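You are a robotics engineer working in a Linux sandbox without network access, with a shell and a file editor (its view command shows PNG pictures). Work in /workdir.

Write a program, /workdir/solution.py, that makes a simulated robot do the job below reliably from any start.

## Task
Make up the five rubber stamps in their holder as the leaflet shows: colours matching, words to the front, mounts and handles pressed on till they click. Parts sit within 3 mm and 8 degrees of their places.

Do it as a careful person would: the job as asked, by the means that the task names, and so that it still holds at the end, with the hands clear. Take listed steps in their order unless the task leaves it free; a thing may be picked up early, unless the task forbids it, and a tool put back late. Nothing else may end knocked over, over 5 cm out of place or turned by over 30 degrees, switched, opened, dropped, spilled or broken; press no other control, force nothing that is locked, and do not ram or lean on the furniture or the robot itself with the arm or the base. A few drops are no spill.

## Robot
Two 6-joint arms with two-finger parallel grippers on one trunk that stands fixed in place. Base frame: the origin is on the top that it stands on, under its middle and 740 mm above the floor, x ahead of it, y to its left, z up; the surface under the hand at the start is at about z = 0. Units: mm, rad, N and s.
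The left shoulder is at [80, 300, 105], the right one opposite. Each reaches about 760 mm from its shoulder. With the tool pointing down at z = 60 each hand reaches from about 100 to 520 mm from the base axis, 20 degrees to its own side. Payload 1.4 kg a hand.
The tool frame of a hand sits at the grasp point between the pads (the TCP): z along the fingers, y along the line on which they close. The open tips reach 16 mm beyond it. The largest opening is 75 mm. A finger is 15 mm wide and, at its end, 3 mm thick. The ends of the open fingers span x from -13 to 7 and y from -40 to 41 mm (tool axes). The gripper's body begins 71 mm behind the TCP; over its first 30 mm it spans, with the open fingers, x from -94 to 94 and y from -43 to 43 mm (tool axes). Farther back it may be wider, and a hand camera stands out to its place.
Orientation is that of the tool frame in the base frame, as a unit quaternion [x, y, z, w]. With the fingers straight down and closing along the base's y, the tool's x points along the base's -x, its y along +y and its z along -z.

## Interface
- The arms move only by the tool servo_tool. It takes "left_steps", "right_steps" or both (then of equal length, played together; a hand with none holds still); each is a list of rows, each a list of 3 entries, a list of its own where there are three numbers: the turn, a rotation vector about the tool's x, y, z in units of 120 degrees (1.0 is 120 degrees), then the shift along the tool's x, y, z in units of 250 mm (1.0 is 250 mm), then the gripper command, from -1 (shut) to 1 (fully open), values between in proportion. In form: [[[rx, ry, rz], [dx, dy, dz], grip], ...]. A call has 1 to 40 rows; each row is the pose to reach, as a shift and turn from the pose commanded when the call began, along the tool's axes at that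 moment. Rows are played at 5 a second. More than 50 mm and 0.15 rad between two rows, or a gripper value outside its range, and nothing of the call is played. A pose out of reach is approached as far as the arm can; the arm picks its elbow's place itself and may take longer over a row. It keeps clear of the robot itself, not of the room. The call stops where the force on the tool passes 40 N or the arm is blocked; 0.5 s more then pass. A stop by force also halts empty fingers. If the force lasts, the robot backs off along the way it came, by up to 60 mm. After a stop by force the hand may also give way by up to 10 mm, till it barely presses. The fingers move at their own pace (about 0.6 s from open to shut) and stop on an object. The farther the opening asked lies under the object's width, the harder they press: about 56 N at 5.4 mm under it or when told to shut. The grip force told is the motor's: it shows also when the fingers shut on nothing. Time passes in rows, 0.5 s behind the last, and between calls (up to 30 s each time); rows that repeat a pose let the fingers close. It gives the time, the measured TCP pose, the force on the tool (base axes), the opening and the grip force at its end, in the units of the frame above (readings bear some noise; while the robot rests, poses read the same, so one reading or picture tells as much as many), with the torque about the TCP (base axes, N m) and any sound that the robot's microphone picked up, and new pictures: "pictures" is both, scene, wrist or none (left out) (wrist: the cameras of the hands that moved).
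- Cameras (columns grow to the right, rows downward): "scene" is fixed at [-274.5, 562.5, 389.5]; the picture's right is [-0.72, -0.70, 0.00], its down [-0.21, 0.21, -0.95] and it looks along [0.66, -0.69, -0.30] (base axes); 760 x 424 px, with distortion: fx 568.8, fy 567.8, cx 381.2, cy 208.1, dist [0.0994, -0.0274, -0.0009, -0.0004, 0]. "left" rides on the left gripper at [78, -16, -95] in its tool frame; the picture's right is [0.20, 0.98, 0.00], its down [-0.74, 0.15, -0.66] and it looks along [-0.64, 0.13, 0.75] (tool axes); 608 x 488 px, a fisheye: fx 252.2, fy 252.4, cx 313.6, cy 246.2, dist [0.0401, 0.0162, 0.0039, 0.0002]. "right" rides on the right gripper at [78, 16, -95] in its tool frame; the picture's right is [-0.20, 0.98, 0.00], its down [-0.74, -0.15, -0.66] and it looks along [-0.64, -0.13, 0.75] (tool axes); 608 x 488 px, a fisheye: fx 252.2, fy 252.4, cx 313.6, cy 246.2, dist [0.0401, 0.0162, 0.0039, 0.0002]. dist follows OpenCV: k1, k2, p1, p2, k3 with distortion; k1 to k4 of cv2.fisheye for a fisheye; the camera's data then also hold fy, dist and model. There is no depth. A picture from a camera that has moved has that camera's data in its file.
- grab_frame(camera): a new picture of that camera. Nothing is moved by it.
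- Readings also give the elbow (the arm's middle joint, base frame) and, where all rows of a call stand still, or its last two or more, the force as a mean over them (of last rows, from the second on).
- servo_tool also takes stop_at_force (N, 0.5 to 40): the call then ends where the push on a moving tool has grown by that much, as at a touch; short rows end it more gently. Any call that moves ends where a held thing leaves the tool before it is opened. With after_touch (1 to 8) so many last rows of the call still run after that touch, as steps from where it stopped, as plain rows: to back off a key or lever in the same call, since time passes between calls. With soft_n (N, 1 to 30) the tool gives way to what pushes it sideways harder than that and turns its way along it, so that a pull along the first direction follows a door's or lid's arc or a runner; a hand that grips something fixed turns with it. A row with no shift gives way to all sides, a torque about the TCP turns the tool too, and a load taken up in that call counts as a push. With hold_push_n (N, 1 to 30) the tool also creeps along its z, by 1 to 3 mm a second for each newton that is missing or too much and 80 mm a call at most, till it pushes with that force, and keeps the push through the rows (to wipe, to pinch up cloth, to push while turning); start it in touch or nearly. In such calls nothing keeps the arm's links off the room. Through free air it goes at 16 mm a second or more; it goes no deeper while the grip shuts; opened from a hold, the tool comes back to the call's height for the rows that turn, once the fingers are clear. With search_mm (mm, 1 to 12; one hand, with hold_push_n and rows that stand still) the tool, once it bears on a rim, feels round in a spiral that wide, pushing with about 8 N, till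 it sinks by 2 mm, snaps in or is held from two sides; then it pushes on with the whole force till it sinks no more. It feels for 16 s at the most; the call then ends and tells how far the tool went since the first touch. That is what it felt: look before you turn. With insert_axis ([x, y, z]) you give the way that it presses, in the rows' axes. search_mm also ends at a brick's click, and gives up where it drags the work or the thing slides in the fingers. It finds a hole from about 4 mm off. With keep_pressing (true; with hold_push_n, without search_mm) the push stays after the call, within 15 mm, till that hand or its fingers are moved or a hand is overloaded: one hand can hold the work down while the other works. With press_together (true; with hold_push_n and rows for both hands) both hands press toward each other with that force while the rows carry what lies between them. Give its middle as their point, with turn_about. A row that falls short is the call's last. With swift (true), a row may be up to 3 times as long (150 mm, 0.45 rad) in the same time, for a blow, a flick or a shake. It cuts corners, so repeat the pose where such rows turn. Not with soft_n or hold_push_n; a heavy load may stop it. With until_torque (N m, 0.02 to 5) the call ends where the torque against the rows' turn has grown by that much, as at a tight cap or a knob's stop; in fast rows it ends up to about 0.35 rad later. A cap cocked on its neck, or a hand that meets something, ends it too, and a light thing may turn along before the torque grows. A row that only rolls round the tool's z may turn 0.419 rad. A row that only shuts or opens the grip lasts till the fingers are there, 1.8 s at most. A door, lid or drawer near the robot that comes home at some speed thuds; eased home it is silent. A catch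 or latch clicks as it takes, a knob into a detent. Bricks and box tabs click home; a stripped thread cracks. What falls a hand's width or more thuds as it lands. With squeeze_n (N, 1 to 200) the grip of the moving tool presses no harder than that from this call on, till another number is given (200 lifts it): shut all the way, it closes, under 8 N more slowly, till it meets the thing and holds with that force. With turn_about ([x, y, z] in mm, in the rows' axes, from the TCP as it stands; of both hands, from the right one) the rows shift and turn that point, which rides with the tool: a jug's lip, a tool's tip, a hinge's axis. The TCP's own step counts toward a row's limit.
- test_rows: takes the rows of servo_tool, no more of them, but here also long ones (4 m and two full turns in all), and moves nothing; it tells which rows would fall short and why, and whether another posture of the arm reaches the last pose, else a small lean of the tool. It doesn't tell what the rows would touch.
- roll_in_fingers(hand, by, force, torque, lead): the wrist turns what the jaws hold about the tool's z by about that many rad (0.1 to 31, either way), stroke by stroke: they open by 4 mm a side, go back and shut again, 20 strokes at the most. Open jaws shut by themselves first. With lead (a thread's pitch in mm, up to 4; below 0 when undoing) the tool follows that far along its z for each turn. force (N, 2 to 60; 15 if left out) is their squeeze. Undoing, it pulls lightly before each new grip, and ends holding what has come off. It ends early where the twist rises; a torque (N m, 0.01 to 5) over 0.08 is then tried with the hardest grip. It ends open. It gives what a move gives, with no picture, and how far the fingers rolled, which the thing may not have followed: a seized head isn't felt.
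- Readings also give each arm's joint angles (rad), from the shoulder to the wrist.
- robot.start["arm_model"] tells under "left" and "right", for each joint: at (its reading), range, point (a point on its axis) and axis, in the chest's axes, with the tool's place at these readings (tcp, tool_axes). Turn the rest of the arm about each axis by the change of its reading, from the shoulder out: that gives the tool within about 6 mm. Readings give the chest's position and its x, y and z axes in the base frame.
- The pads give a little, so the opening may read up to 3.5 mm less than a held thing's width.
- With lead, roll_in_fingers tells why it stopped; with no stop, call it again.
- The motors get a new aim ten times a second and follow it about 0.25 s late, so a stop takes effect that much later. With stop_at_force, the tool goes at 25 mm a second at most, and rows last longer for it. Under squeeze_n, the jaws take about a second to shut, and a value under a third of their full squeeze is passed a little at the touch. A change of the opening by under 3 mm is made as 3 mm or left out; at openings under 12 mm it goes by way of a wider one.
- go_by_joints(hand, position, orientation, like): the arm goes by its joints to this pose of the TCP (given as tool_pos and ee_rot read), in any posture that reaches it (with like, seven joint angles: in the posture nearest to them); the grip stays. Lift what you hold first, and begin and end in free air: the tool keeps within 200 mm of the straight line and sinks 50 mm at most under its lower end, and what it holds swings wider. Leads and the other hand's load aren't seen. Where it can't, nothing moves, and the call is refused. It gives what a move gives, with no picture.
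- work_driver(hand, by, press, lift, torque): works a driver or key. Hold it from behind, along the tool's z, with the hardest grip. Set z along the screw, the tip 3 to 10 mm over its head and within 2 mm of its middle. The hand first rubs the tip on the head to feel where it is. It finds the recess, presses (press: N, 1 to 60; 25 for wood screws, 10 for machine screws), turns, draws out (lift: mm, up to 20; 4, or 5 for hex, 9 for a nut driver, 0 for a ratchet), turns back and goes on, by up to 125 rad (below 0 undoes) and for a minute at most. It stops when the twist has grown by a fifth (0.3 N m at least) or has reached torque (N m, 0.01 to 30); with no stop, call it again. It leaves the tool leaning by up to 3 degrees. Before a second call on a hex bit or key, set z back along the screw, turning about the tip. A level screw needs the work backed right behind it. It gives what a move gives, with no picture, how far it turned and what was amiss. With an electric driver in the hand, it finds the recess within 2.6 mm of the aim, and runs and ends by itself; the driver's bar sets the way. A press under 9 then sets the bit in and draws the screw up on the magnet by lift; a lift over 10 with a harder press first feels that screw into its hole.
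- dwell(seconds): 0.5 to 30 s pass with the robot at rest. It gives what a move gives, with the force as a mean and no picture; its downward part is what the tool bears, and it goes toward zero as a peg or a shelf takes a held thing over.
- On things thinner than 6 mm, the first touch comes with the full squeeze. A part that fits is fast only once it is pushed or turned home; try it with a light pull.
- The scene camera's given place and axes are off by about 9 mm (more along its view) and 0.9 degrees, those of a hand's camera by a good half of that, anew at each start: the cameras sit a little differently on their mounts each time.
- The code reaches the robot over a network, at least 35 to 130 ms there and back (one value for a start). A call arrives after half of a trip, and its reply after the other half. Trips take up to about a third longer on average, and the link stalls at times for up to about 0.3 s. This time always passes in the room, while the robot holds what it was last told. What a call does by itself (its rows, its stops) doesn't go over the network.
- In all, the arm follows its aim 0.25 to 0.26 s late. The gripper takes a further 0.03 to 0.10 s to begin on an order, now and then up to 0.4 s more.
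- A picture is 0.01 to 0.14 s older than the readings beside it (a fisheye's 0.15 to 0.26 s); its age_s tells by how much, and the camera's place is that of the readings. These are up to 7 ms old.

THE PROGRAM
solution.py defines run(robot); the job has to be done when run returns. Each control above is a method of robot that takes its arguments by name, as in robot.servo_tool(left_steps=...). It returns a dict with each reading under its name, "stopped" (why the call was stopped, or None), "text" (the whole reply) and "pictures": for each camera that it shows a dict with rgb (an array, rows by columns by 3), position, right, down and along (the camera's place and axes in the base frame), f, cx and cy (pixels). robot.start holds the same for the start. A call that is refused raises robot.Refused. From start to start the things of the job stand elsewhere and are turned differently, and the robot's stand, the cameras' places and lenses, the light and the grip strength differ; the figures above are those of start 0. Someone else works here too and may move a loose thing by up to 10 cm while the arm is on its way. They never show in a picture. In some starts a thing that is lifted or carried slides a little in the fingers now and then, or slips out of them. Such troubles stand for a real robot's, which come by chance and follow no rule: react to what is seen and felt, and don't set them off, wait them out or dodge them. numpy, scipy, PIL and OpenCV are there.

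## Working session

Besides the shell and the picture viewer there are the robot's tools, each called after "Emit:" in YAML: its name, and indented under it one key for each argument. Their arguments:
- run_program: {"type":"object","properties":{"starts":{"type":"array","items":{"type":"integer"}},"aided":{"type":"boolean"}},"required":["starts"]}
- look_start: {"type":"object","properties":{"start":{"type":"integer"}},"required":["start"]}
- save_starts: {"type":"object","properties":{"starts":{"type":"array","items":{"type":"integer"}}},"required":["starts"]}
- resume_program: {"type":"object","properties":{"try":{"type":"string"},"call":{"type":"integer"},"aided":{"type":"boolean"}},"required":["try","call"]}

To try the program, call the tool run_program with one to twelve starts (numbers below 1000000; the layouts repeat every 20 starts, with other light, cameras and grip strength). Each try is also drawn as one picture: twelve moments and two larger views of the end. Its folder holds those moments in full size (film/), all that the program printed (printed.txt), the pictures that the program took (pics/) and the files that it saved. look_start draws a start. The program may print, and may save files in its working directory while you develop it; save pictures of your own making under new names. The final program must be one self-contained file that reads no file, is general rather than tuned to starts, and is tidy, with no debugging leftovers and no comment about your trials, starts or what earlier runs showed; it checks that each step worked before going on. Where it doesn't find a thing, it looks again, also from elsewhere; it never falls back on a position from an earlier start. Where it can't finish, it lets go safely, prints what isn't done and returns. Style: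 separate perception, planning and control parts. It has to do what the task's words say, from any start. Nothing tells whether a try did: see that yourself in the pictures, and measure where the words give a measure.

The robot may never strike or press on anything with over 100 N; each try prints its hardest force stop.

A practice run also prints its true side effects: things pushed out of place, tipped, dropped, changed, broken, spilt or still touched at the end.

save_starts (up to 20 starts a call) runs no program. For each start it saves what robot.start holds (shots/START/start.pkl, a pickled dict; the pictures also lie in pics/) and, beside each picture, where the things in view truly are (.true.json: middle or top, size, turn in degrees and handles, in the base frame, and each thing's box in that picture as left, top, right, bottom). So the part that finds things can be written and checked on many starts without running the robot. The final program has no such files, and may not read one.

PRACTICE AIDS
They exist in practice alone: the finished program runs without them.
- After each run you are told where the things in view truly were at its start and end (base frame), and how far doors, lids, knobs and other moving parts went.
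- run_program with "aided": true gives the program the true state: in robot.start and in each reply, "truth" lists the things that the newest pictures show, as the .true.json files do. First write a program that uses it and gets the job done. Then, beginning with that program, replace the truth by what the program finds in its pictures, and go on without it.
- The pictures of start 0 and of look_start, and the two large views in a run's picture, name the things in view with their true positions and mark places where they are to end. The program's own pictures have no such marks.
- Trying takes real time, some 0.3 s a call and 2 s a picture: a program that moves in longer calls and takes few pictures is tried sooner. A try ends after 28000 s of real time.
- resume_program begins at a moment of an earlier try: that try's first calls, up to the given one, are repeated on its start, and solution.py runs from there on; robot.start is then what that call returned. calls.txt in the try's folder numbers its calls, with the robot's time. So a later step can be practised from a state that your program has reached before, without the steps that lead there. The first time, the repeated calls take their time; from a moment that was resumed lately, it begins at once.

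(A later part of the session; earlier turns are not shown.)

```bash
cd /workdir; cat src/f_perception.py
```

```text
# ======================================================================================
# Perception: finding and following the things
# ======================================================================================

Sighting = namedtuple('Sighting', 'picture pose score')
NO_BOXES = Boxes([])
MATCH_SHARE = 0.6
# How a thing may have moved on the table, and between the fingers.
NUDGE = spread((0.4, 0.4, 0), (0, 0, 0.15))
SHOVE = spread((5, 5, 0), (0, 0, 2))
GRIP_PLAY = spread((0.4, 1.5, 0.4), (1.5, 0.5, 2.0))
CREEP = spread(0.07, 0.15)
SLIDE = spread((3.5, 0.7, 3.5), (1.5, 7, 1.5))


def make_things():
    things = [Thing('holder', None, holder_shape()), Thing('rack', None, rack_shape()), Thing('leaflet', None, leaflet_shape())]
    for kind, make_shape in (('die', die_shape), ('mount', mount_shape), ('handle', HandleShape)):
        things += [Thing(kind, colour, make_shape(colour)) for colour in COLOURS]
    return things


class Perception:
    """Brings the world up to date with the pictures."""

    def __init__(self, world):
        self.world = world
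        self.holder, self.rack, self.leaflet = world.things[:3]
        self.parts = world.things[3:]
        self.finger_fits = dict.fromkeys(SIDES, 0)

    def take(self, side, data, opening):
        """Make a picture ready; the first ones of a camera also show how it sits on its hand."""
        picture = Picture(data)
        picture.side, picture.joints = side, inverse(side, picture.read_pose @ inv(camera_mount(side)))
        self.world.set_joints(side, picture.joints)
        if self.finger_fits[side] < 10 and opening > 70:
            self.finger_fits[side] += self.fit_fingers(picture, finger_shape(opening))
        picture.mask_fingers(self.world.mount(side), opening)
        picture.relate_to_table(self.camera(picture), Boxes(self.world.boxes()))
        return picture

    def camera(self, picture):
        self.world.set_joints(picture.side, picture.joints)
        return self.world.camera_frame(picture.side).pose

    def predictor(self, picture, of):
        self.world.set_joints(picture.side, picture.joints)
        return lambda: self.world.frame(of).seen_from(self.world.camera_frame(picture.side))

    def blockers(self, picture, thing):
        to_camera = inv(self.camera(picture))
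        return Boxes([(to_camera @ pose, half) for pose, half in self.world.boxes([thing])])

    def fit_fingers(self, picture, shape):
        predict = self.predictor(picture, picture.side)
        frame = predict()
        pose, covariance = frame.pose, self.world.uncertainty(frame)
        if not self.finger_fits[picture.side]:
            pose = search_pose(picture, shape, pose, 1.5 * covariance, NO_BOXES, picture.usable, 2000)
        fit = fit_edges(picture, shape, pose, (frame.pose, covariance), NO_BOXES)
        return bool(fit and fit.matched > 0.75 * fit.seen and self.world.correct(predict, fit.pose, fit.rows, fit.values, 30))

    # ---- things whose place is known ----

    def follow(self, picture, thing):
        """Refine a known thing. Above zero if it is there, below if it is not, zero if that can't be told."""
        predict = self.predictor(picture, thing)
        frame, blockers = predict(), self.blockers(picture, thing)
        covariance = self.world.uncertainty(frame)
        if len(visible_edges(picture, thing.shape, frame.pose, blockers)[1]) < max(12, len(thing.shape.edges) // 12):
            return 0.0
        blur = np.sqrt(np.trace(covariance[:3, :3]) + 400 * np.trace(covariance[3:, 3:])) * picture.focal[0] / norm(frame.pose[:3, 3])
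        starts = [frame.pose]
        if blur > 2.5:
            starts.append(search_pose(picture, thing.shape, frame.pose, 1.5 * covariance, blockers, picture.usable,
                                      int(np.clip(60 * blur, 200, 1200))))
        fits = [fit_edges(picture, thing.shape, start, (frame.pose, covariance), blockers, (3, 2, 2)) for start in starts]
        fit = max(filter(None, fits), key=lambda fit: fit.matched - MATCH_SHARE * fit.seen, default=None)
        picture.fits[thing] = fit
        if not fit:
            return 0.0
        support = fit.matched - MATCH_SHARE * fit.seen
        if support > 0 and self.world.correct(predict, fit.pose, fit.rows, fit.values, 30):
            return support
        return min(support, -1.0)

    def follow_all(self, picture, first=(), leave_out=()):
        """Follow everything near the camera; the big things come first, as they fix the arm best."""
        eye = self.camera(picture)[:3, 3]
        near = [thing for thing in self.world.things if thing.known and thing not in (*first, *leave_out)
                and norm(self.world.pose(thing)[:3, 3] - eye) < (350 if thing in self.parts else 650)]
        seen = {}
        for thing in [*first, *near]:
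            seen[thing] = self.follow(picture, thing)
            if seen[thing] < 0 and thing in first:
                seen[thing] = self.follow_loosely(picture, thing, SHOVE * (thing.parent is None))
        return seen

    def follow_loosely(self, picture, thing, freedom):
        """Follow a thing that may have moved by so much along its parent's axes, with less trust in the arm."""
        before = self.world.save()
        self.world.unsettle(thing, freedom)
        self.world.loosen((picture.side, 'play'), 9 * World.ARM_ERRORS['play'])
        support = self.follow(picture, thing)
        if support <= 0:
            self.world.restore(before)
        return support

    def follow_held(self, picture, part, creep):
        """Follow a part in the fingers. It counts as having slid only if that suits the picture far better."""
        before = self.world.save()
        self.world.unsettle(part, creep)
        firm, unslid = self.follow(picture, part), self.world.save()
        self.world.restore(before)
        self.world.unsettle(part, SLIDE)
        slid = self.follow(picture, part)
        if slid > 0 and (firm <= 0 or firm < slid / 2 - 2):
            return slid
        self.world.restore(unslid)
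        return firm

    def centre_in_hand(self, part, hold):
        """The fingers bring what they shut on to their middle and square to their pads."""
        middle = KNOB_MIDDLE if part.kind == 'handle' else part.shape.boxes[0][0][:3, 3]
        now = self.world.local_pose(part) @ shift(*middle)
        across = inv(hold)[1, :3] if part.kind == 'handle' else np.eye(3)[np.abs(now[1, :3]).argmax()]
        across = now[:3, :3] @ across * np.sign(now[1, :3] @ across)
        square = make_pose(from_twist(np.r_[0, 0, 0, np.cross(across, Y)])[:3, :3] @ now[:3, :3], now[:3, 3] * (1, 0, 1))
        rows = np.diag([0, 1 / 0.7, 0, 1 / DEG, 0, 1 / DEG]) @ np.kron(np.eye(2), square[:3, :3])
        self.world.correct(lambda: self.world.frame(part).then(shift(*middle)).seen_from(self.world.frame(part.parent)),
                           square, rows, np.zeros(6))

    def lettering(self, picture, thing):
        """For an upright die: above zero if its word is seen at its front, below if at its back."""
        pose = self.world.pose(thing)
        if thing.kind != 'die' or pose[2, 2] < 0.9:
            return 0.0
        return float(np.clip(word_side(picture, thing, inv(self.camera(picture)) @ pose), -2, 2))

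    def is_seated(self, picture, part, seat):
        """Whether a part is seen in its seat, level and with its word to the front."""
        seen = self.follow_all(picture, [self.holder, part])
        offset = inv(seat) @ self.world.local_pose(part)
        if seen[part] <= 0 or norm(offset[:3, 3]) > 2.5 or offset[2, 2] < np.cos(4 * DEG) or self.lettering(picture, part) < -0.2:
            return False
        level = seat @ turn(Z, heading(offset))
        rows = np.diag([1 / 0.6, 1 / 0.6, 1 / 0.3, 2 / DEG, 2 / DEG, 0])
        return self.world.correct(lambda: self.world.frame(part).seen_from(self.world.frame(part.parent)), level, rows, np.zeros(6))

    def confirm(self, thing, picture):
        """Make sure of a loose thing in a close picture, searching round its last place if need be."""
        seen = self.follow_all(picture, [self.holder] if thing is self.holder else [self.holder, thing])
        if not (thing.sure and seen[thing] > 0 and self.lettering(picture, thing) > -0.2):
            if thing.parent is self.rack and seen[thing] <= 0:
                self.find(self.rack, [picture], self.world.middle(self.rack), 140)
                seen[thing] = self.follow(picture, thing)
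            thing.sure = ((thing.parent is self.rack and seen[thing] > 0)
                          or self.find(thing, [picture], self.world.middle(thing), 160, thing.tumbled))
        return thing.sure

    def colours_agree(self, picture, thing, pose=None):
        """How well the picture has a thing's colours where it should be, from -1 to 1."""
        pose = inv(self.camera(picture)) @ (self.world.pose(thing) if pose is None else pose)
        patches = thing.shape.surface(inv(pose)[:3, 3])
        mask = ~self.blockers(picture, thing).hide(np.zeros(3), transform(pose, patches.point))
        if not mask.any():
            return 0.0
        return float(colour_score(picture, select(patches, mask), pose[None], picture.unclaimed)[0] * mask.mean())

    def keep_best(self, attempts, pictures, thing):
        """Of several ways to bring the world in line with a picture, keep the one that all pictures bear out best."""
        before, outcomes = self.world.save(), []
        for attempt in attempts:
            attempt()
            support = sum(self.follow(picture, thing) for picture in pictures)
            support += sum(10 * self.colours_agree(picture, thing) + 3 * self.lettering(picture, thing) for picture in pictures)
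            outcomes.append((support, self.world.save()))
            self.world.restore(before)
        support, after = max(outcomes, key=lambda outcome: outcome[0], default=(0, before))
        thing.outcomes = [round(o[0]) for o in outcomes]
        if support > 3:
            self.world.restore(after)
        return support > 3

    # ---- things that have to be found ----

    def claim_known(self, picture, except_for=()):
        to_camera = inv(self.camera(picture))
        picture.unclaimed = picture.usable.copy()
        for thing in self.world.things:
            if thing.known and thing is not self.leaflet and thing not in except_for:
                picture.claim(thing.shape, to_camera @ self.world.pose(thing))

    def likely_spots(self, picture, thing, around, radius):
        """Spots on the table where the picture has a blot of the thing's colours and size, and how clear each is."""
        camera, small = self.camera(picture), thing in self.parts
        step, window = (4, 5) if small else (12, 3)
        offsets = np.arange(-radius - 40, radius + 40, step)
        spots = np.dstack(np.meshgrid(around[0] + offsets, around[1] + offsets, 12.0))
        pixels = picture.project(transform(inv(camera), spots))
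        colours, unclaimed = sample(picture.colour, pixels), sample(picture.unclaimed, pixels)
        own = [m for m in np.unique(thing.shape.patches.material) if (thing.shape.patches.material == m).mean() > 0.1]
        if thing.kind in ('die', 'handle'):
            own = [MATERIALS.index(thing.colour)]
        blot = np.maximum(evidence(colours[..., None, :], own).max(-1), 0) * unclaimed
        strength = cv2.blur(blot, (window, window))
        if small:
            strength -= cv2.blur(blot, (25, 25))
        bare = cv2.blur(np.maximum(evidence(colours, 0), 0) * unclaimed, (21, 21))
        keep = (strength > 0.25) & (bare > 0.1) & (norm(spots[..., :2] - around[:2], axis=-1) < radius)
        keep &= norm(spots - camera[:3, 3], axis=-1) < 700
        if small:
            keep &= strength >= cv2.dilate(strength, np.ones((7, 7))) - 0.25
            keep &= np.min([norm(spots - base, axis=-1) for base in ARM_BASE.values()], axis=0) < 700
            keep[1::2] = keep[:, 1::2] = False
        spots, strength = spots[keep], strength[keep]
        if self.leaflet.known:
            stand = Boxes([(self.world.pose(self.leaflet) @ box, half) for box, half in self.leaflet.shape.boxes])
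            strength = strength * ~stand.hide(camera[:3, 3], spots)
        order = np.argsort(-strength)[:120 if small else 400]
        order = order[strength[order] > 0]
        return spots[order] * (1, 1, 0), strength[order]

    def sight(self, picture, thing, around, radius, resting):
        """The best matches for a thing that lies in one of the resting poses within a radius of a spot."""
        spots, strength = self.likely_spots(picture, thing, around, radius)
        if not len(spots):
            return []
        headings = turn(Z, np.arange(0, 360, 20 if thing in self.parts else 6) * DEG)
        poses = (make_pose(position=spots)[:, None, None] @ headings[:, None] @ np.array(resting)).reshape(-1, 4, 4)
        patches = select(thing.shape.patches, slice(None, None, 1 + len(thing.shape.patches.point) // 80))
        to_camera = inv(self.camera(picture))
        scores = np.concatenate([colour_score(picture, patches, to_camera @ some, picture.unclaimed)
                                 for some in np.array_split(poses, 1 + len(poses) // 2000)])
        scores += 0.5 * np.repeat(strength - strength.max(), len(poses) // len(spots)) * (thing in self.parts)
        sightings, centres = [], transform(poses, centre_of(thing.shape)[None])[:, 0]
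        floor = max(0.05, scores.max() - 0.3)
        while len(sightings) < 3 + len(resting) and scores.max() > floor:
            best = scores.argmax()
            twins = poses[best] @ turn(Z, np.arange(0, 360, {'die': 90, 'rack': 180}.get(thing.kind, 360)) * DEG)
            guesses = twins[:2] if thing.kind == 'die' and poses[best][2, 2] > 0.9 else twins[:1]
            sightings.append(max((self.examine(picture, thing, guess) for guess in guesses), key=lambda sighting: sighting.score))
            alike = (poses[:, None, :3, :3] * twins[:, :3, :3]).sum((2, 3)).max(1) > 1 + 2 * np.cos(50 * DEG)
            scores[alike & (norm(centres - centres[best], axis=1) < (25 if thing in self.parts else 50))] = -1
        return sightings

    def examine(self, picture, thing, pose):
        """Fit a thing near a guessed pose, leaving the world as it is."""
        camera, blockers = self.camera(picture), self.blockers(picture, thing)
        guess = Frame(pose, np.zeros((6, len(self.world.state)))).seen_from(self.world.camera_frame(picture.side))
        freedom = spread((6, 6, 0.3), (0.2, 0.2, 10 if thing in self.parts else 3))
        covariance = self.world.uncertainty(guess) + in_own_axes(pose, freedom)
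        found = search_pose(picture, thing.shape, guess.pose, covariance, blockers, picture.unclaimed, 200 if thing in self.parts else 700)
        fit = fit_edges(picture, thing.shape, found, (guess.pose, 4 * covariance), blockers, (3, 3, 2, 2))
        if fit:
            found = fit.pose
        word = word_side(picture, thing, found) if thing.kind == 'die' and pose[2, 2] > 0.9 else 0
        if word < 0:
            found = found @ turn(Z, np.pi)
        score = (fit.matched / (fit.seen + 8) if fit else 0) + 0.1 * min(abs(word), 2)
        return Sighting(picture, camera @ found, self.colours_agree(picture, thing, camera @ found) + score)

    def adopt(self, thing, sighting, resting):
        """Enter a sighted thing into the world, lying on the table."""
        picture, seen = sighting.picture, inv(self.camera(sighting.picture)) @ sighting.pose
        self.world.put(thing, None, settled(thing, sighting.pose, resting), ON_TABLE)
        self.world.unsettle(thing, spread((0, 0, 0.4), (0.5, 0.5, 0)) * (thing.kind == 'handle'))
        predict = self.predictor(picture, thing)
        frame = predict()
        fit = fit_edges(picture, thing.shape, seen, (frame.pose, self.world.uncertainty(frame)), self.blockers(picture, thing), (3, 2, 2))
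        if not (fit and fit.matched > MATCH_SHARE * fit.seen and self.world.correct(predict, fit.pose, fit.rows, fit.values, 30)):
            self.world.put(thing, None, thing.anchor, ON_TABLE / 25)

    def find(self, thing, pictures, around=WORK_CENTRE, radius=650, any_way_up=False):
        """Search the pictures for a thing that lies on the table. Returns whether it was found."""
        resting = resting_poses(thing.kind, thing.colour)[:None if any_way_up else 1]
        for picture in pictures:
            self.claim_known(picture, self.world.with_riders(thing))
        sightings = [sighting for picture in pictures for sighting in self.sight(picture, thing, around, radius, resting)
                     if sighting.score > 0.5 and not self.is_taken(thing, sighting.pose)]
        sightings = sorted(sightings, key=lambda sighting: -sighting.score)[:4 if thing in self.parts else 7]
        attempts = [partial(self.adopt, thing, sighting, resting) for sighting in sightings]
        return self.keep_best(attempts + [lambda: None] * thing.known, pictures, thing)

    def is_taken(self, thing, pose):
        """Whether something else is known to be there."""
        return Boxes(self.world.boxes(self.world.with_riders(thing))).distance(transform(pose, centre_of(thing.shape)[None]))[0] < 4

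    def find_leaflet(self, pictures):
        """Search the table for the leaflet's print, which faces the robot."""
        bearing, distance, across = np.meshgrid(np.arange(-60, 81, 4) * DEG, np.arange(200, 800, 11.0), np.arange(-600, 501, 30.0))
        poses = (turn(Z, bearing) @ shift(distance, across) @ turn(Z, -np.pi / 2)).reshape(-1, 4, 4)
        poses = poses[norm(poses[:, :3, 3] - WORK_CENTRE, axis=1) < 480]
        views = [(picture, inv(self.camera(picture))) for picture in pictures]
        scores = np.concatenate([sum(leaflet_score(picture, to_camera @ some, 2) for picture, to_camera in views)
                                 for some in np.array_split(poses, 20)])
        poses, random = poses[np.argsort(-scores)[:30]], np.random.default_rng(0)
        for size in (1.0, 0.5, 0.2):
            poses = (poses[:, None] @ from_twist(random.normal(size=(30, 6)) * (15, 5, 0, 0, 0, 2 * DEG) * size)).reshape(-1, 4, 4)
            scores = sum(leaflet_score(picture, to_camera @ poses, 7) for picture, to_camera in views)
            poses = poses[np.argsort(-scores)[:15]]
        self.leaflet_score = scores.max()
        if scores.max() > 0.6:
            self.world.put(self.leaflet, None, poses[0], spread((5, 4, 0.3), (0.7, 0.1, 1)))

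    def find_handles_in_rack(self, pictures):
        """Tell which handle stands in which hole of the rack."""
        holes = shift(RACK_PITCH * np.arange(-2, 3), 0, RACK_SIZE[2] - HANDLE_PEG)
        slides = shift(np.arange(-16, 17, 4.0))[:, None]
        poses = (self.world.pose(self.rack) @ slides @ holes).reshape(-1, 4, 4)
        free = [thing for thing in self.parts if thing.kind == 'handle' and not thing.known]
        scores = np.array([[colour_score(picture, thing.shape.patches, inv(self.camera(picture)) @ poses, picture.usable)
                            for picture in pictures] for thing in free]).reshape(len(free), len(pictures), len(slides), len(holes))
        scores = np.sort(scores, axis=1)[:, -2:].mean(1)
        slide = scores.max(2, initial=0).sum(0).argmax()
        self.world.put(self.rack, None, self.world.pose(self.rack) @ slides[slide, 0], ON_TABLE / 100)
        for thing, own in zip(free, scores[:, slide]):
            thing.rack_scores = own
            if own.max() > 0.35 and own.max() >= scores[:, slide, own.argmax()].max():
                self.world.put(thing, self.rack, holes[own.argmax()], spread((0.6, 0.6, 0.2), (0.7, 0.7, 0.1)))
                thing.sure = True

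    def survey(self, pictures):
        """Find whatever is not yet known in pictures from all over the table."""
        by_side = {side: [picture for picture in pictures if picture.side == side] for side in SIDES}
        if not self.holder.known and self.find(self.holder, by_side['right']):
            self.keep_best([partial(self.follow, picture, self.holder) for picture in by_side['left']], by_side['left'], self.holder)
            self.holder.sure = True
        if not self.holder.known:
            return
        if not self.leaflet.known:
            self.find_leaflet(by_side['right'])
        for picture in pictures:
            picture.relate_to_table(self.camera(picture), Boxes(self.world.boxes()))
        if not self.rack.known and self.find(self.rack, by_side['right']):
            self.find_handles_in_rack(by_side['right'])
        for picture in pictures:
            self.follow_all(picture)
        for kind in ('mount', 'die', 'handle'):
            for part in self.parts:
                if part.kind == kind and not part.known:
                    self.find(part, pictures, any_way_up=part.tumbled)


def settled(thing, pose, resting):
    """The resting pose on the table that is nearest to a pose."""
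    rest = max(resting, key=lambda rest: rest[2, 2] * pose[2, 2] + (thing.kind != 'handle') * rest[2, :2] @ pose[2, :2])
    middle = centre_of(thing.shape)
    if thing.kind == 'handle':
        angle = np.arctan2(pose[1, 2], pose[0, 2])
    else:
        angle = heading(pose @ inv(rest))
    level = turn(Z, angle) @ rest
    return moved(level, (transform(pose, middle) - transform(level, middle)) * (1, 1, 0))
```

```bash
cd /workdir; cat src/g_planning.py
```

```text
# ======================================================================================
# Planning
# ======================================================================================

# Spheres round the links in their own frames, as x, y, z and radius.
LINK_SPHERES = {2: np.array([(0, 0, 0, 48), (55, 0, 55, 48), (120, 0, 60, 38), (180, 0, 60, 38)]),
                3: np.array([(5, 0, 5, 50), (35, 0, -45, 42), (72, 0, -70, 46)]), 4: np.array([(0, 0, 0, 52)])}
# What the robot keeps apart by itself, as capsules: the link that each rides on, its two ends and its radius.
# Link 6 is the tool and link 7 the table; the capsules of the right arm are given.
INNER_CAPSULES = np.array([
    (7, -3, 0, 0, 0, 0, 21, 46), (7, -10, 0, 50, -2, 0, 79, 26), (7, 11, 0, 61, -140, 0, 488, 10),
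    (7, 67, -374, 37, 67, -221, 37, 29), (7, 67, 374, 37, 67, 221, 37, 29),
    (0, 18, 0, -5, 7, -5, -4, 41), (1, 4, -3, 32, -52, 0, 245, 34)], float)
OUTER_CAPSULES = np.array([
    (2, 58, 0, 60, 250, 0, 50, 42), (3, 85, -26, -62, 85, 13, -91, 20), (3, 5, 0, 5, 30, 0, -74, 32),
    (6, -10, 12, -122, 76, 10, -110, 14), (6, 83, 20, -105, 90, 21, -114, 19), (6, -86, -57, -75, -86, 57, -65, 17),
    *[(6, x0, sign * y0, z0, x1, sign * y1, z1, radius) for sign in (-1, 1) for x0, y0, z0, x1, y1, z1, radius
      in ((4, 38, 10, 5, 60, -64, 11), (-7, 37, 6, -77, 58, -64, 13), (-6, 50, -63, -79, 50, -61, 22))]], float)
SELF_MARGIN = 7.0
FINGER_TIPS = np.array([(-7.3, 0, 16.6), (7.3, 0, 16.6)])
TIP_HEIGHT = 4.8
SEAT_DEPTH = {'die': POCKET_DEPTH, 'mount': DIE_PEG, 'handle': HANDLE_PEG}
PICK_RISE, HOVER = 14.0, 25.0
PICK_GAP, RELEASE_GAP = 14.0, 8.0
TRAVEL_FLOOR, TRAVEL_MARGIN = 18.0, 14.0
PRESS_FORCES = (18, 23, 27, 31)
STAGING_COST, RESTAGING_COST = 4.0, 25.0
ARM_COST = {'left': 1.5, 'right': 0.0}
PARKED = {'left': (5, 170, 195, 22), 'right': (-28, 220, 195, 22)}

# Grasps of a part: tool poses in the part's frame, the widths between the fingers, and how awkward they are.
Grasps = namedtuple('Grasps', 'hold width cost')
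# A move of a part to a pose in the frame of `onto`, which is None for the table.
Transfer = namedtuple('Transfer', 'side hold width onto goal cost')


def other_side(side):
    return SIDES[side == SIDES[0]]


def polar_pose(side, bearing, radius, height, lean):
    """The tool pointing down and leaning outward, at a bearing in degrees from the arm's base."""
    return (shift(*ARM_BASE[side][:2]) @ turn(Z, np.multiply(bearing, DEG)) @ shift(radius, 0, height)
            @ turn(Y, -np.multiply(lean, DEG)) @ DOWN)


def parked_joints(side):
    return inverse(side, polar_pose(side, *PARKED[side]))


def lean_cost(tool):
    return (np.arccos(np.clip(-tool[..., 2, 2], -1, 1)) / (20 * DEG)) ** 2


def approach(tool, rise):
    """The poses on the way to a tool pose: hovering, straight above it, and there."""
    above = moved(tool, Z * rise)
    return np.stack([above @ shift(z=-HOVER), above, tool])


def hand_spheres(side):
    """Spheres round a shut hand in the tool's frame, and how each moves along y as the fingers open."""
    finger = []
    for z in (14.5, 8, 0, -10, -22, -35, -48, -60, -72):
        back = np.interp(z, (-72, -40, 13.4), (-80, -53.5, -7.25))
        thickness = np.interp(z, (-55, -46, -12.2, 15), (25, 21.5, 7.5, 2.6))
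        finger += [(7.3, 0, z, 0), (7.3, thickness, z, 0), (back / 2, thickness / 2 + 1.3, z, 0), (back, 1.3, z, 0)]
    camera_y = camera_mount(side)[1, 3]
    body = [(x, y, -86, 15) for x in (-80, -55, -30, -8) for y in (-31, 0, 31)]
    body += [(84, camera_y, -104, 27), (50, camera_y, -108, 20), (15, 0, -112, 22), (-44, 0, -115, 36)]
    spheres = np.r_[finger, np.multiply(finger, (1, -1, 1, 1)), body]
    return spheres, np.repeat([0.5, -0.5, 0], (len(finger), len(finger), len(body)))


def place_capsules(side, capsules, frames):
    """Capsules as both ends and the radius, where the links have these frames."""
    links = np.stack([*frames, np.broadcast_to(np.eye(4), frames[0].shape)], -3)[..., capsules[:, 0].astype(int), :, :]
    ends = transform(links, capsules[:, 1:7].reshape(-1, 2, 3) * (1, 1 if side == 'right' else -1, 1))
    return ends[..., 0, :], ends[..., 1, :], capsules[:, 7]


def capsule_gap(these, those):
    """The least distance between two sets of capsules."""
    (a, b), (c, d) = (end[..., None, :] for end in these[:2]), (end[..., None, :, :] for end in those[:2])
    u, v, w = b - a, d - c, a - c
    uu, uv, vv, uw, vw = ((p * q).sum(-1) for p, q in ((u, u), (u, v), (v, v), (u, w), (v, w)))
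    s = np.clip((uv * vw - vv * uw) / (uu * vv - uv ** 2 + 1e-6), 0, 1)
    t = np.clip((uv * s + vw) / (vv + 1e-6), 0, 1)
    s = np.clip((uv * t - uw) / (uu + 1e-6), 0, 1)
    return (norm(w + u * s[..., None] - v * t[..., None], axis=-1) - these[2][:, None] - those[2]).min((-2, -1))


def self_gap(side, frames, outer=OUTER_CAPSULES):
    """How far the outer part of an arm is from its own inner part and from the robot's post."""
    return capsule_gap(place_capsules(side, outer, frames), place_capsules(side, INNER_CAPSULES, frames))


def corner_points(shape):
    steps = np.array(np.meshgrid((-1, 0, 1), (-1, 0, 1), (-1, 1))).reshape(3, -1).T
    return np.concatenate([transform(box, steps * half) for box, half in shape.boxes])


class Clearance:
    """How far one arm, with what it carries, stays from everything else; the other arm is taken as parked."""

    def __init__(self, world, side, leave_out=(), other_joints=None):
        self.world, self.side = world, side
        load = [thing for thing in world.things if thing.known and thing.parent == side and thing not in leave_out]
        self.boxes = world.boxes([*leave_out, *load])
        self.hand, self.opens = hand_spheres(side)
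        self.outer = OUTER_CAPSULES
        for thing in load:
            points = transform(world.local_pose(thing), corner_points(thing.shape))
            self.hand, self.opens = np.r_[self.hand, np.c_[points, 0 * points[:, 0]]], np.r_[self.opens, 0 * points[:, 0]]
            ends = transform(world.local_pose(thing), centre_of(thing.shape) + np.outer((-18, 18), Z if thing.kind == 'handle' else X))
            self.outer = np.r_[self.outer, [(6, *(ends * (1, 1 if side == 'right' else -1, 1)).ravel(), 28)]]
        other = other_side(side)
        frames = world.true_frames(other, parked_joints(other) if other_joints is None else other_joints)
        self.other_arm = place_capsules(other, np.r_[INNER_CAPSULES[-2:], OUTER_CAPSULES], frames)

    def at(self, joints, opening):
        """For each row of readings, the distance to things and the height of the lowest point.

        The robot keeps clear of itself by its readings, so that distance is reckoned both ways.
        """
        frames = self.world.true_frames(self.side, joints)
        hand = self.hand[:, :3] + Y * (self.opens * np.reshape(opening, (-1, 1)))[..., None]
        radii = np.concatenate([self.hand[:, 3]] + [spheres[:, 3] for spheres in LINK_SPHERES.values()])
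        points = np.concatenate([transform(frames[6], hand)] + [transform(frames[i], s[:, :3]) for i, s in LINK_SPHERES.items()], 1)
        gaps = [(self.near(points[:, radii == 0], points[:, radii > 0], radii) - radii).min(1),
                self_gap(self.side, link_frames(self.side, joints)) - SELF_MARGIN,
                self_gap(self.side, frames, self.outer),
                capsule_gap(place_capsules(self.side, self.outer, frames), self.other_arm) - 5 * SELF_MARGIN]
        gaps += [100 * norm((joints - barred) * (1, 1, 1, 0.5, 0.5, 0.2), axis=1) - 12 for barred in self.world.barred[self.side]]
        return np.min(gaps, axis=0), (points[..., 2] - radii).min(1)

    def near(self, fine, coarse, radii):
        """Distances to the boxes, leaving out those that are far from all the points."""
        distances = np.zeros((len(fine), len(radii)))
        for points, columns, reach in ((fine, radii == 0, 30), (coarse, radii > 0, 80)):
            low, high = points.min((0, 1)) - reach, points.max((0, 1)) + reach
            close = [(box, half) for box, half in self.boxes
                     if (np.abs(box[:3, 3] - (low + high) / 2) < np.abs(box[:3, :3]) @ half + (high - low) / 2).all()]
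            distances[:, columns] = Boxes(close).distance(points)
        return distances


def grasps_of(part, pose):
    """The ways to take a part that has this pose, with the fingers coming from above."""
    axes, upright = pose[:3, :3].T, pose[2, 2] > 0.9
    if part.kind == 'handle':
        middle, half, floor = transform(pose, KNOB_MIDDLE), np.zeros(3), None
        across = turn(axes[2], np.arange(0, 180, 15) * DEG)[:, :3, :3] @ axes[0] if upright else [unit(np.cross(Z, axes[2]))]
        closings = [(axis, KNOB_WIDTH) for axis in across]
    else:
        box, half = part.shape.boxes[0]
        middle = transform(pose, box[:3, 3])
        floor = middle[2] - np.abs(axes[:, 2]) @ half
        closings = [(axis, 2 * size) for axis, size in zip(axes, half) if abs(axis[2]) < 0.6]
    found = []
    for (axis, width), sign in product(closings, (-1, 1)):
        along = unit(np.cross(sign * axis, -Z))
        straight = make_pose(np.c_[along, sign * axis, np.cross(along, sign * axis)])
        length, tall = np.abs(axes @ along) @ half, np.abs(axes[:, 2]) @ half
        leans = (0, 7, 14, 22, 30, 37, 44, -10, -20, -30, -37, -44)
        offsets = (0,) if floor is None else (0, -0.35, 0.35, -0.7, 0.7)
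        skews = (0, -18, 18) if floor is not None and upright else (0,)
        heights = (TIP_HEIGHT,) if upright or floor is None else (TIP_HEIGHT, max(tall - 3, TIP_HEIGHT))
        for lean, offset, skew_by, height in product(leans, offsets, skews, heights):
            if skew_by and lean < 30:
                continue
            tool = (make_pose(position=middle + along * offset * length) @ turn(Z, skew_by * DEG) @ straight
                    @ turn(Y, -lean * DEG) @ shift(z=-7 if floor is None else -11))
            lowest = transform(tool, FINGER_TIPS)[:, 2].min()
            tool[2, 3] += max(TIP_HEIGHT - lowest, 0) if floor is None else floor + height - lowest
            cost = (offset * length / 7) ** 2 + 12 * bool(skew_by) + 20 * axis[2] ** 2
            found.append((inv(pose) @ tool, width, cost))
    return Grasps(*map(np.array, zip(*found)))


class Search:
    """Where to try next for an opening that may lie a little off where it is seen."""

    STEP, CAPTURE, SCATTER = 0.2, 0.75, 0.6
    SPOTS = np.moveaxis(np.mgrid[-22:23, -22:23], 0, -1) * STEP

    def __init__(self, doubt):
        self.belief = (1 + (norm(self.SPOTS, axis=-1) / doubt) ** 2 / 4) ** -3

    def best(self):
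        return self.SPOTS.reshape(-1, 2)[cv2.GaussianBlur(self.belief, (0, 0), self.SCATTER / self.STEP).argmax()]

    def rule_out(self, spot):
        self.belief *= 1 - 0.9 / (1 + (norm(self.SPOTS - spot, axis=-1) / self.CAPTURE) ** 6)


class Planner:
    """Chooses grasps, places and paths in the world as it is known."""

    def __init__(self, world):
        self.world = world
        self.holder = world.things[0]
        self.stagings = Counter()

    def seat_of(self, part):
        """What a part belongs on, and its pose there."""
        if part.kind == 'die':
            return self.holder, shift(POCKET_X[part.colour], 0, HOLDER_SIZE[2] - POCKET_DEPTH)
        kind, height = ('die', DIE_HEIGHT) if part.kind == 'mount' else ('mount', MOUNT_HEIGHT - HANDLE_PEG)
        return next(thing for thing in self.world.things if (thing.kind, thing.colour) == (kind, part.colour)), shift(z=height)

    def seat_goals(self, part):
        """The same, with every way that the part may be turned there."""
        onto, seat = self.seat_of(part)
        return onto, seat @ turn(Z, np.arange(0, 360, 15 if part.kind == 'handle' else 360) * DEG)

    # ---- how well an arm gets to a pose ----

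    def reach_cost(self, side, tool, rise):
        """The cost of nearing the joints' limits and of leaning, which weighs more at a seat."""
        room = joint_room(self.world.joints_for(side, approach(tool, rise))).min(0)
        cost = (np.maximum(0.25 - room, 0) / 0.09) ** 2 + lean_cost(tool) * (1 if rise == PICK_RISE else 3)
        return np.where(room > 0.04, cost, np.inf)

    def crowding_cost(self, clearance, tool, rise, opening):
        """For tool poses in reach, the cost of coming close to things on the way there."""
        cost = np.zeros(len(tool))
        for poses, width in zip(approach(tool, rise), (MAX_OPENING, opening, opening)):
            gap, height = clearance.at(self.world.joints_for(clearance.side, poses), np.minimum(width, MAX_OPENING))
            cost = np.maximum(cost, np.where((gap > 2) & (height > 3), (np.maximum(8 - gap, 0) / 2.5) ** 2, np.inf))
        return cost

    def pick_costs(self, side, part, pose, grasps):
        tools = pose @ grasps.hold
        cost = grasps.cost + self.reach_cost(side, tools, PICK_RISE)
        ok = np.isfinite(cost)
        if ok.any():
            cost[ok] += self.crowding_cost(Clearance(self.world, side, [part]), tools[ok], PICK_RISE, grasps.width[ok] + PICK_GAP)
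        return cost

    def place_cost(self, clearance, part, onto, goal, hold, width):
        """The cost of putting a part down with one grasp."""
        tool, rise = (self.world.pose(onto) @ goal @ hold)[None], self.rise(part, onto)
        cost = self.reach_cost(clearance.side, tool, rise)[0]
        if np.isfinite(cost):
            lift = 0 if onto is None else 8
            cost += self.crowding_cost(clearance, moved(tool, Z * lift), rise - lift, width + RELEASE_GAP)[0]
            tips = transform(goal @ hold, FINGER_TIPS)[:, 2].min() - goal[2, 3]
            if onto is self.holder and tips < 3.5 or onto in self.world.things[3:] and not self.can_press(clearance.side, tool[0]):
                return np.inf
        return cost

    def can_press(self, side, tool):
        """Whether the arm may be aimed as far beyond a tool pose as the hardest press asks."""
        joints = self.world.joints_for(side, tool)
        joints = joints + PRESS_FORCES[-1] * give_under_load(link_frames(side, joints), tool[:3, 3])
        return joint_room(joints) > 0.02 and self_gap(side, link_frames(side, joints)) > SELF_MARGIN

    @staticmethod
    def rise(part, onto):
        return PICK_RISE if onto is None else SEAT_DEPTH[part.kind] + 10

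    # ---- moving a part ----

    def cheapest(self, part, grasps, costs, onto, goals, goal_costs):
        """The best pair of a grasp and a goal; `costs` holds those of the grasps for each arm."""
        best = None
        for side, cost in costs.items():
            own, cost = select(grasps, np.isfinite(cost)), cost[np.isfinite(cost)]
            own, cost = select(own, np.argsort(cost)[:300]), np.sort(cost)[:300]
            if not len(cost) or not len(goals):
                continue
            clearance, base = Clearance(self.world, side, [part]), cost + goal_costs[:, None]
            total = base + self.reach_cost(side, (self.world.pose(onto) @ goals)[:, None] @ own.hold, self.rise(part, onto))
            for _ in range(200):
                i, k = np.unravel_index(total.argmin(), total.shape)
                if total[i, k] >= (best.cost if best else np.inf):
                    break
                total[i, k] = np.inf
                full = base[i, k] + self.place_cost(clearance, part, onto, goals[i], own.hold[k], own.width[k])
                if full < (best.cost if best else np.inf):
                    best = Transfer(side, own.hold[k], own.width[k], onto, goals[i], full)
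        return best

    def to_seat(self, part, grasps, costs):
        onto, goals = self.seat_goals(part)
        return self.cheapest(part, grasps, {side: cost + grasps.cost for side, cost in costs.items()}, onto, goals, np.zeros(len(goals)))

    def free_places(self, part):
        """Level poses on bare table, within the outline of the arms' bases and the things on it, and their costs."""
        others = [thing for thing in self.world.things if thing.known and thing is not part]
        corners = [self.world.pose(thing)[:2, 3] for thing in others] + [base[:2] for base in ARM_BASE.values()]
        spots = np.array([(x, y, 0.0) for x in range(130, 480, 28) for y in range(-560, 300, 28)])
        room = Boxes(self.world.boxes([part])).distance(spots + 10 * Z)
        keep = (Delaunay(corners).find_simplex(spots[:, :2]) >= 0) & (room > 48)
        costs = (np.maximum(80 - room, 0) / 20) ** 2 + sum(norm(spots - self.world.middle(thing), axis=1) for thing in (part, self.holder)) / 400
        best = np.flatnonzero(keep)[np.argsort(costs[keep])[:60]]
        places = make_pose(position=spots[best])[:, None] @ turn(Z, np.arange(0, 360, 30) * DEG)
        return places.reshape(-1, 4, 4), np.repeat(costs[best], 12) + STAGING_COST

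    def to_table(self, part, grasps, costs):
        """The best place to set a part down so that it can be taken to its seat from there."""
        (places, cost), here = self.free_places(part), self.world.pose(part)
        if not len(places):
            return None
        usual, *others = resting_poses(part.kind, part.colour)
        best = self.cheapest(part, grasps, costs, None, places @ usual, cost + self.onward_costs(part, places @ usual))
        for rest in others if not best and here[2, 2] < 0.5 else ():
            if abs(rest[2, 2]) < 0.1 and rest[2, :3] @ here[2, :3] < 0.9:
                turned = self.cheapest(part, grasps, costs, None, places @ rest, cost + 60 + rest[2, 3])
                best = min(filter(None, (best, turned)), key=lambda transfer: transfer.cost, default=None)
        return best

    def out_of_hand(self, part, width):
        """A place to leave the part in the hand: lying as usual if that can be, else as it hangs."""
        hold, (places, cost) = inv(self.world.local_pose(part)), self.free_places(part)
        grasps, costs = Grasps(hold[None], np.array([width]), np.zeros(1)), {part.parent: np.zeros(1)}
        points = np.r_[corner_points(part.shape), transform(hold, FINGER_TIPS + 1.5 * Z)]
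        for pose in (resting_poses(part.kind, part.colour)[0], self.world.pose(part)):
            pose = moved(pose, -transform(pose, centre_of(part.shape)))
            goals = places @ moved(pose, -Z * transform(pose, points)[:, 2].min())
            best = self.cheapest(part, grasps, costs, None, goals, cost)
            if best:
                return best.goal
        return None

    def onward_costs(self, part, poses):
        """Roughly what it will cost to take a part from each of these poses to its seat."""
        grasps = grasps_of(part, resting_poses(part.kind, part.colour)[0])
        onto, goals = self.seat_goals(part)
        costs = np.full(len(poses), 60.0)
        for side in SIDES:
            tools = (self.world.pose(onto) @ goals)[:, None] @ grasps.hold
            there = 2 * grasps.cost + self.reach_cost(side, tools, self.rise(part, onto)).min(0) + ARM_COST[side]
            best = np.argsort(there)[:16]
            costs = np.minimum(costs, (there[best] + self.reach_cost(side, poses[:, None] @ grasps.hold[best], PICK_RISE)).min(1))
        return costs

    def transfer(self, part):
        """The next move for a part that lies somewhere: to its seat, or to a better place first."""
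        pose = self.world.pose(part)
        grasps = grasps_of(part, pose)
        costs = {side: self.pick_costs(side, part, pose, grasps) + ARM_COST[side] for side in SIDES}
        direct = self.to_seat(part, grasps, costs)
        reluctance = RESTAGING_COST * self.stagings[part]
        if direct and direct.cost < STAGING_COST + 2 + reluctance:
            return direct
        staged = self.to_table(part, grasps, costs)
        return staged if staged and not (direct and direct.cost < staged.cost + reluctance) else direct

    def in_place(self, part):
        """The best grasp to press on a part where it is, or None."""
        pose = self.world.pose(part)
        grasps = grasps_of(part, pose)
        costs = {side: self.pick_costs(side, part, pose, grasps) + 2 * (grasps.cost + lean_cost(pose @ grasps.hold)) for side in SIDES}
        options = (Transfer(side, grasps.hold[i], grasps.width[i], None, None, cost[i] + ARM_COST[side])
                   for side, cost in costs.items() for i in np.flatnonzero(np.isfinite(cost)))
        return next((grasp for grasp in sorted(options, key=lambda grasp: grasp.cost) if self.can_press(grasp.side, pose @ grasp.hold)), None)

    # ---- moving an empty hand ----

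    def viewpoint(self, spot, leave_out, tried):
        """An arm and a tool pose for a close, open look at a spot, away from the eyes already tried."""
        blockers, options = Boxes(self.world.boxes(leave_out)), []
        around = spot + np.array([(0, 0, 0), (18, 0, 0), (-18, 0, 0), (0, 18, 0), (0, -18, 0)])
        for side in SIDES:
            bearing = np.arctan2(*(spot - ARM_BASE[side])[1::-1])
            swing, lean, distance = (grid.ravel() for grid in np.meshgrid((0, -35, 35, -70, 70), (0, 14, 28, 40), (175, 215, 270, 340)))
            turns = turn(Z, bearing + swing * DEG) @ turn(Y, -lean * DEG) @ DOWN
            eyes = spot - distance[:, None] * (turns[:, :3, :3] @ unit(np.array([-0.36, 0, 0.93])))
            tools = make_pose(position=eyes) @ turns @ shift(*-camera_mount(side)[:3, 3])
            joints = self.world.joints_for(side, tools)
            ok = (joint_room(joints) > 0.08) & (joints[:, 2] > 0.68)
            if ok.any():
                gap, height = Clearance(self.world, side).at(joints[ok], MAX_OPENING)
                ok[ok] = (gap > 18) & (height > 40)
            for i in np.flatnonzero(ok):
                cost = distance[i] + 1.5 * lean[i] + 0.3 * abs(swing[i]) + 20 * (side == 'left') + 300 * blockers.hide(eyes[i], around).mean()
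                options.append((cost + sum(max(0, 300 - 2.5 * norm(eyes[i] - eye)) for eye in tried), side, tools[i]))
        return min(options, key=lambda option: option[0])[1:] if options else None

    def route(self, side, goal, opening):
        """Readings of the joints that lead to the goal by straight moves with room to spare, or None."""
        ends = np.array([self.world.joints[side], goal])
        raised = []
        for joints in (*ends, ends.mean(0)):
            tool, outward = self.world.true_frames(side, joints)[-1], turn(Z, joints[0])[:3, 0]
            for rise, inward, lean in product((15, 35, 60, 95), (0, 45), (0, 15)):
                turned = turn(np.cross(outward, Z), lean * DEG) @ tool
                raised.append(make_pose(turned[:3, :3], tool[:3, 3] + Z * rise - outward * inward))
        bearing, radius, height = (grid.ravel() for grid in np.meshgrid(np.arange(-140, 141, 20), (200, 310), (130, 190)))
        ring = inverse(side, polar_pose(side, bearing, radius, height, 20))
        ring[:, 5] = ends[:, 5].mean()
        vias = np.r_[self.world.joints_for(side, np.array(raised)), ring]
        vias = vias[joint_room(vias) > 0.05]
        clearance = Clearance(self.world, side, (), self.world.joints[other_side(side)])

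        def spare(joints):
            gap, lowest = clearance.at(joints, opening)
            return np.minimum(gap, lowest - TRAVEL_FLOOR)

        def is_clear(start, end):
            joints = np.linspace(start, end, int(np.abs(end - start).sum() / 0.035) + 2)
            away = cdist(forward(side, joints)[:, :3, 3], places[:2])
            return (spare(joints) > np.minimum((at_ends - 1 + 0.1 * away).min(1), TRAVEL_MARGIN)).all()

        nodes = np.r_[ends, vias[spare(vias) > TRAVEL_MARGIN]]
        places, at_ends = forward(side, nodes)[:, :3, 3], spare(ends)
        lengths, checked = cdist(places, places) + 40 * cdist(nodes, nodes) + 30, set()
        while True:
            before = dijkstra(lengths, indices=1, return_predecessors=True)[1]
            if before[0] < 0:
                return None
            path = [0]
            while path[-1] != 1:
                path.append(before[path[-1]])
            for a, b in zip(path, path[1:]):
                if (a, b) not in checked and not is_clear(nodes[a], nodes[b]):
                    lengths[a, b] = lengths[b, a] = np.inf
                    break
                checked.add((a, b))
            else:
                return nodes[path[1:]]
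```

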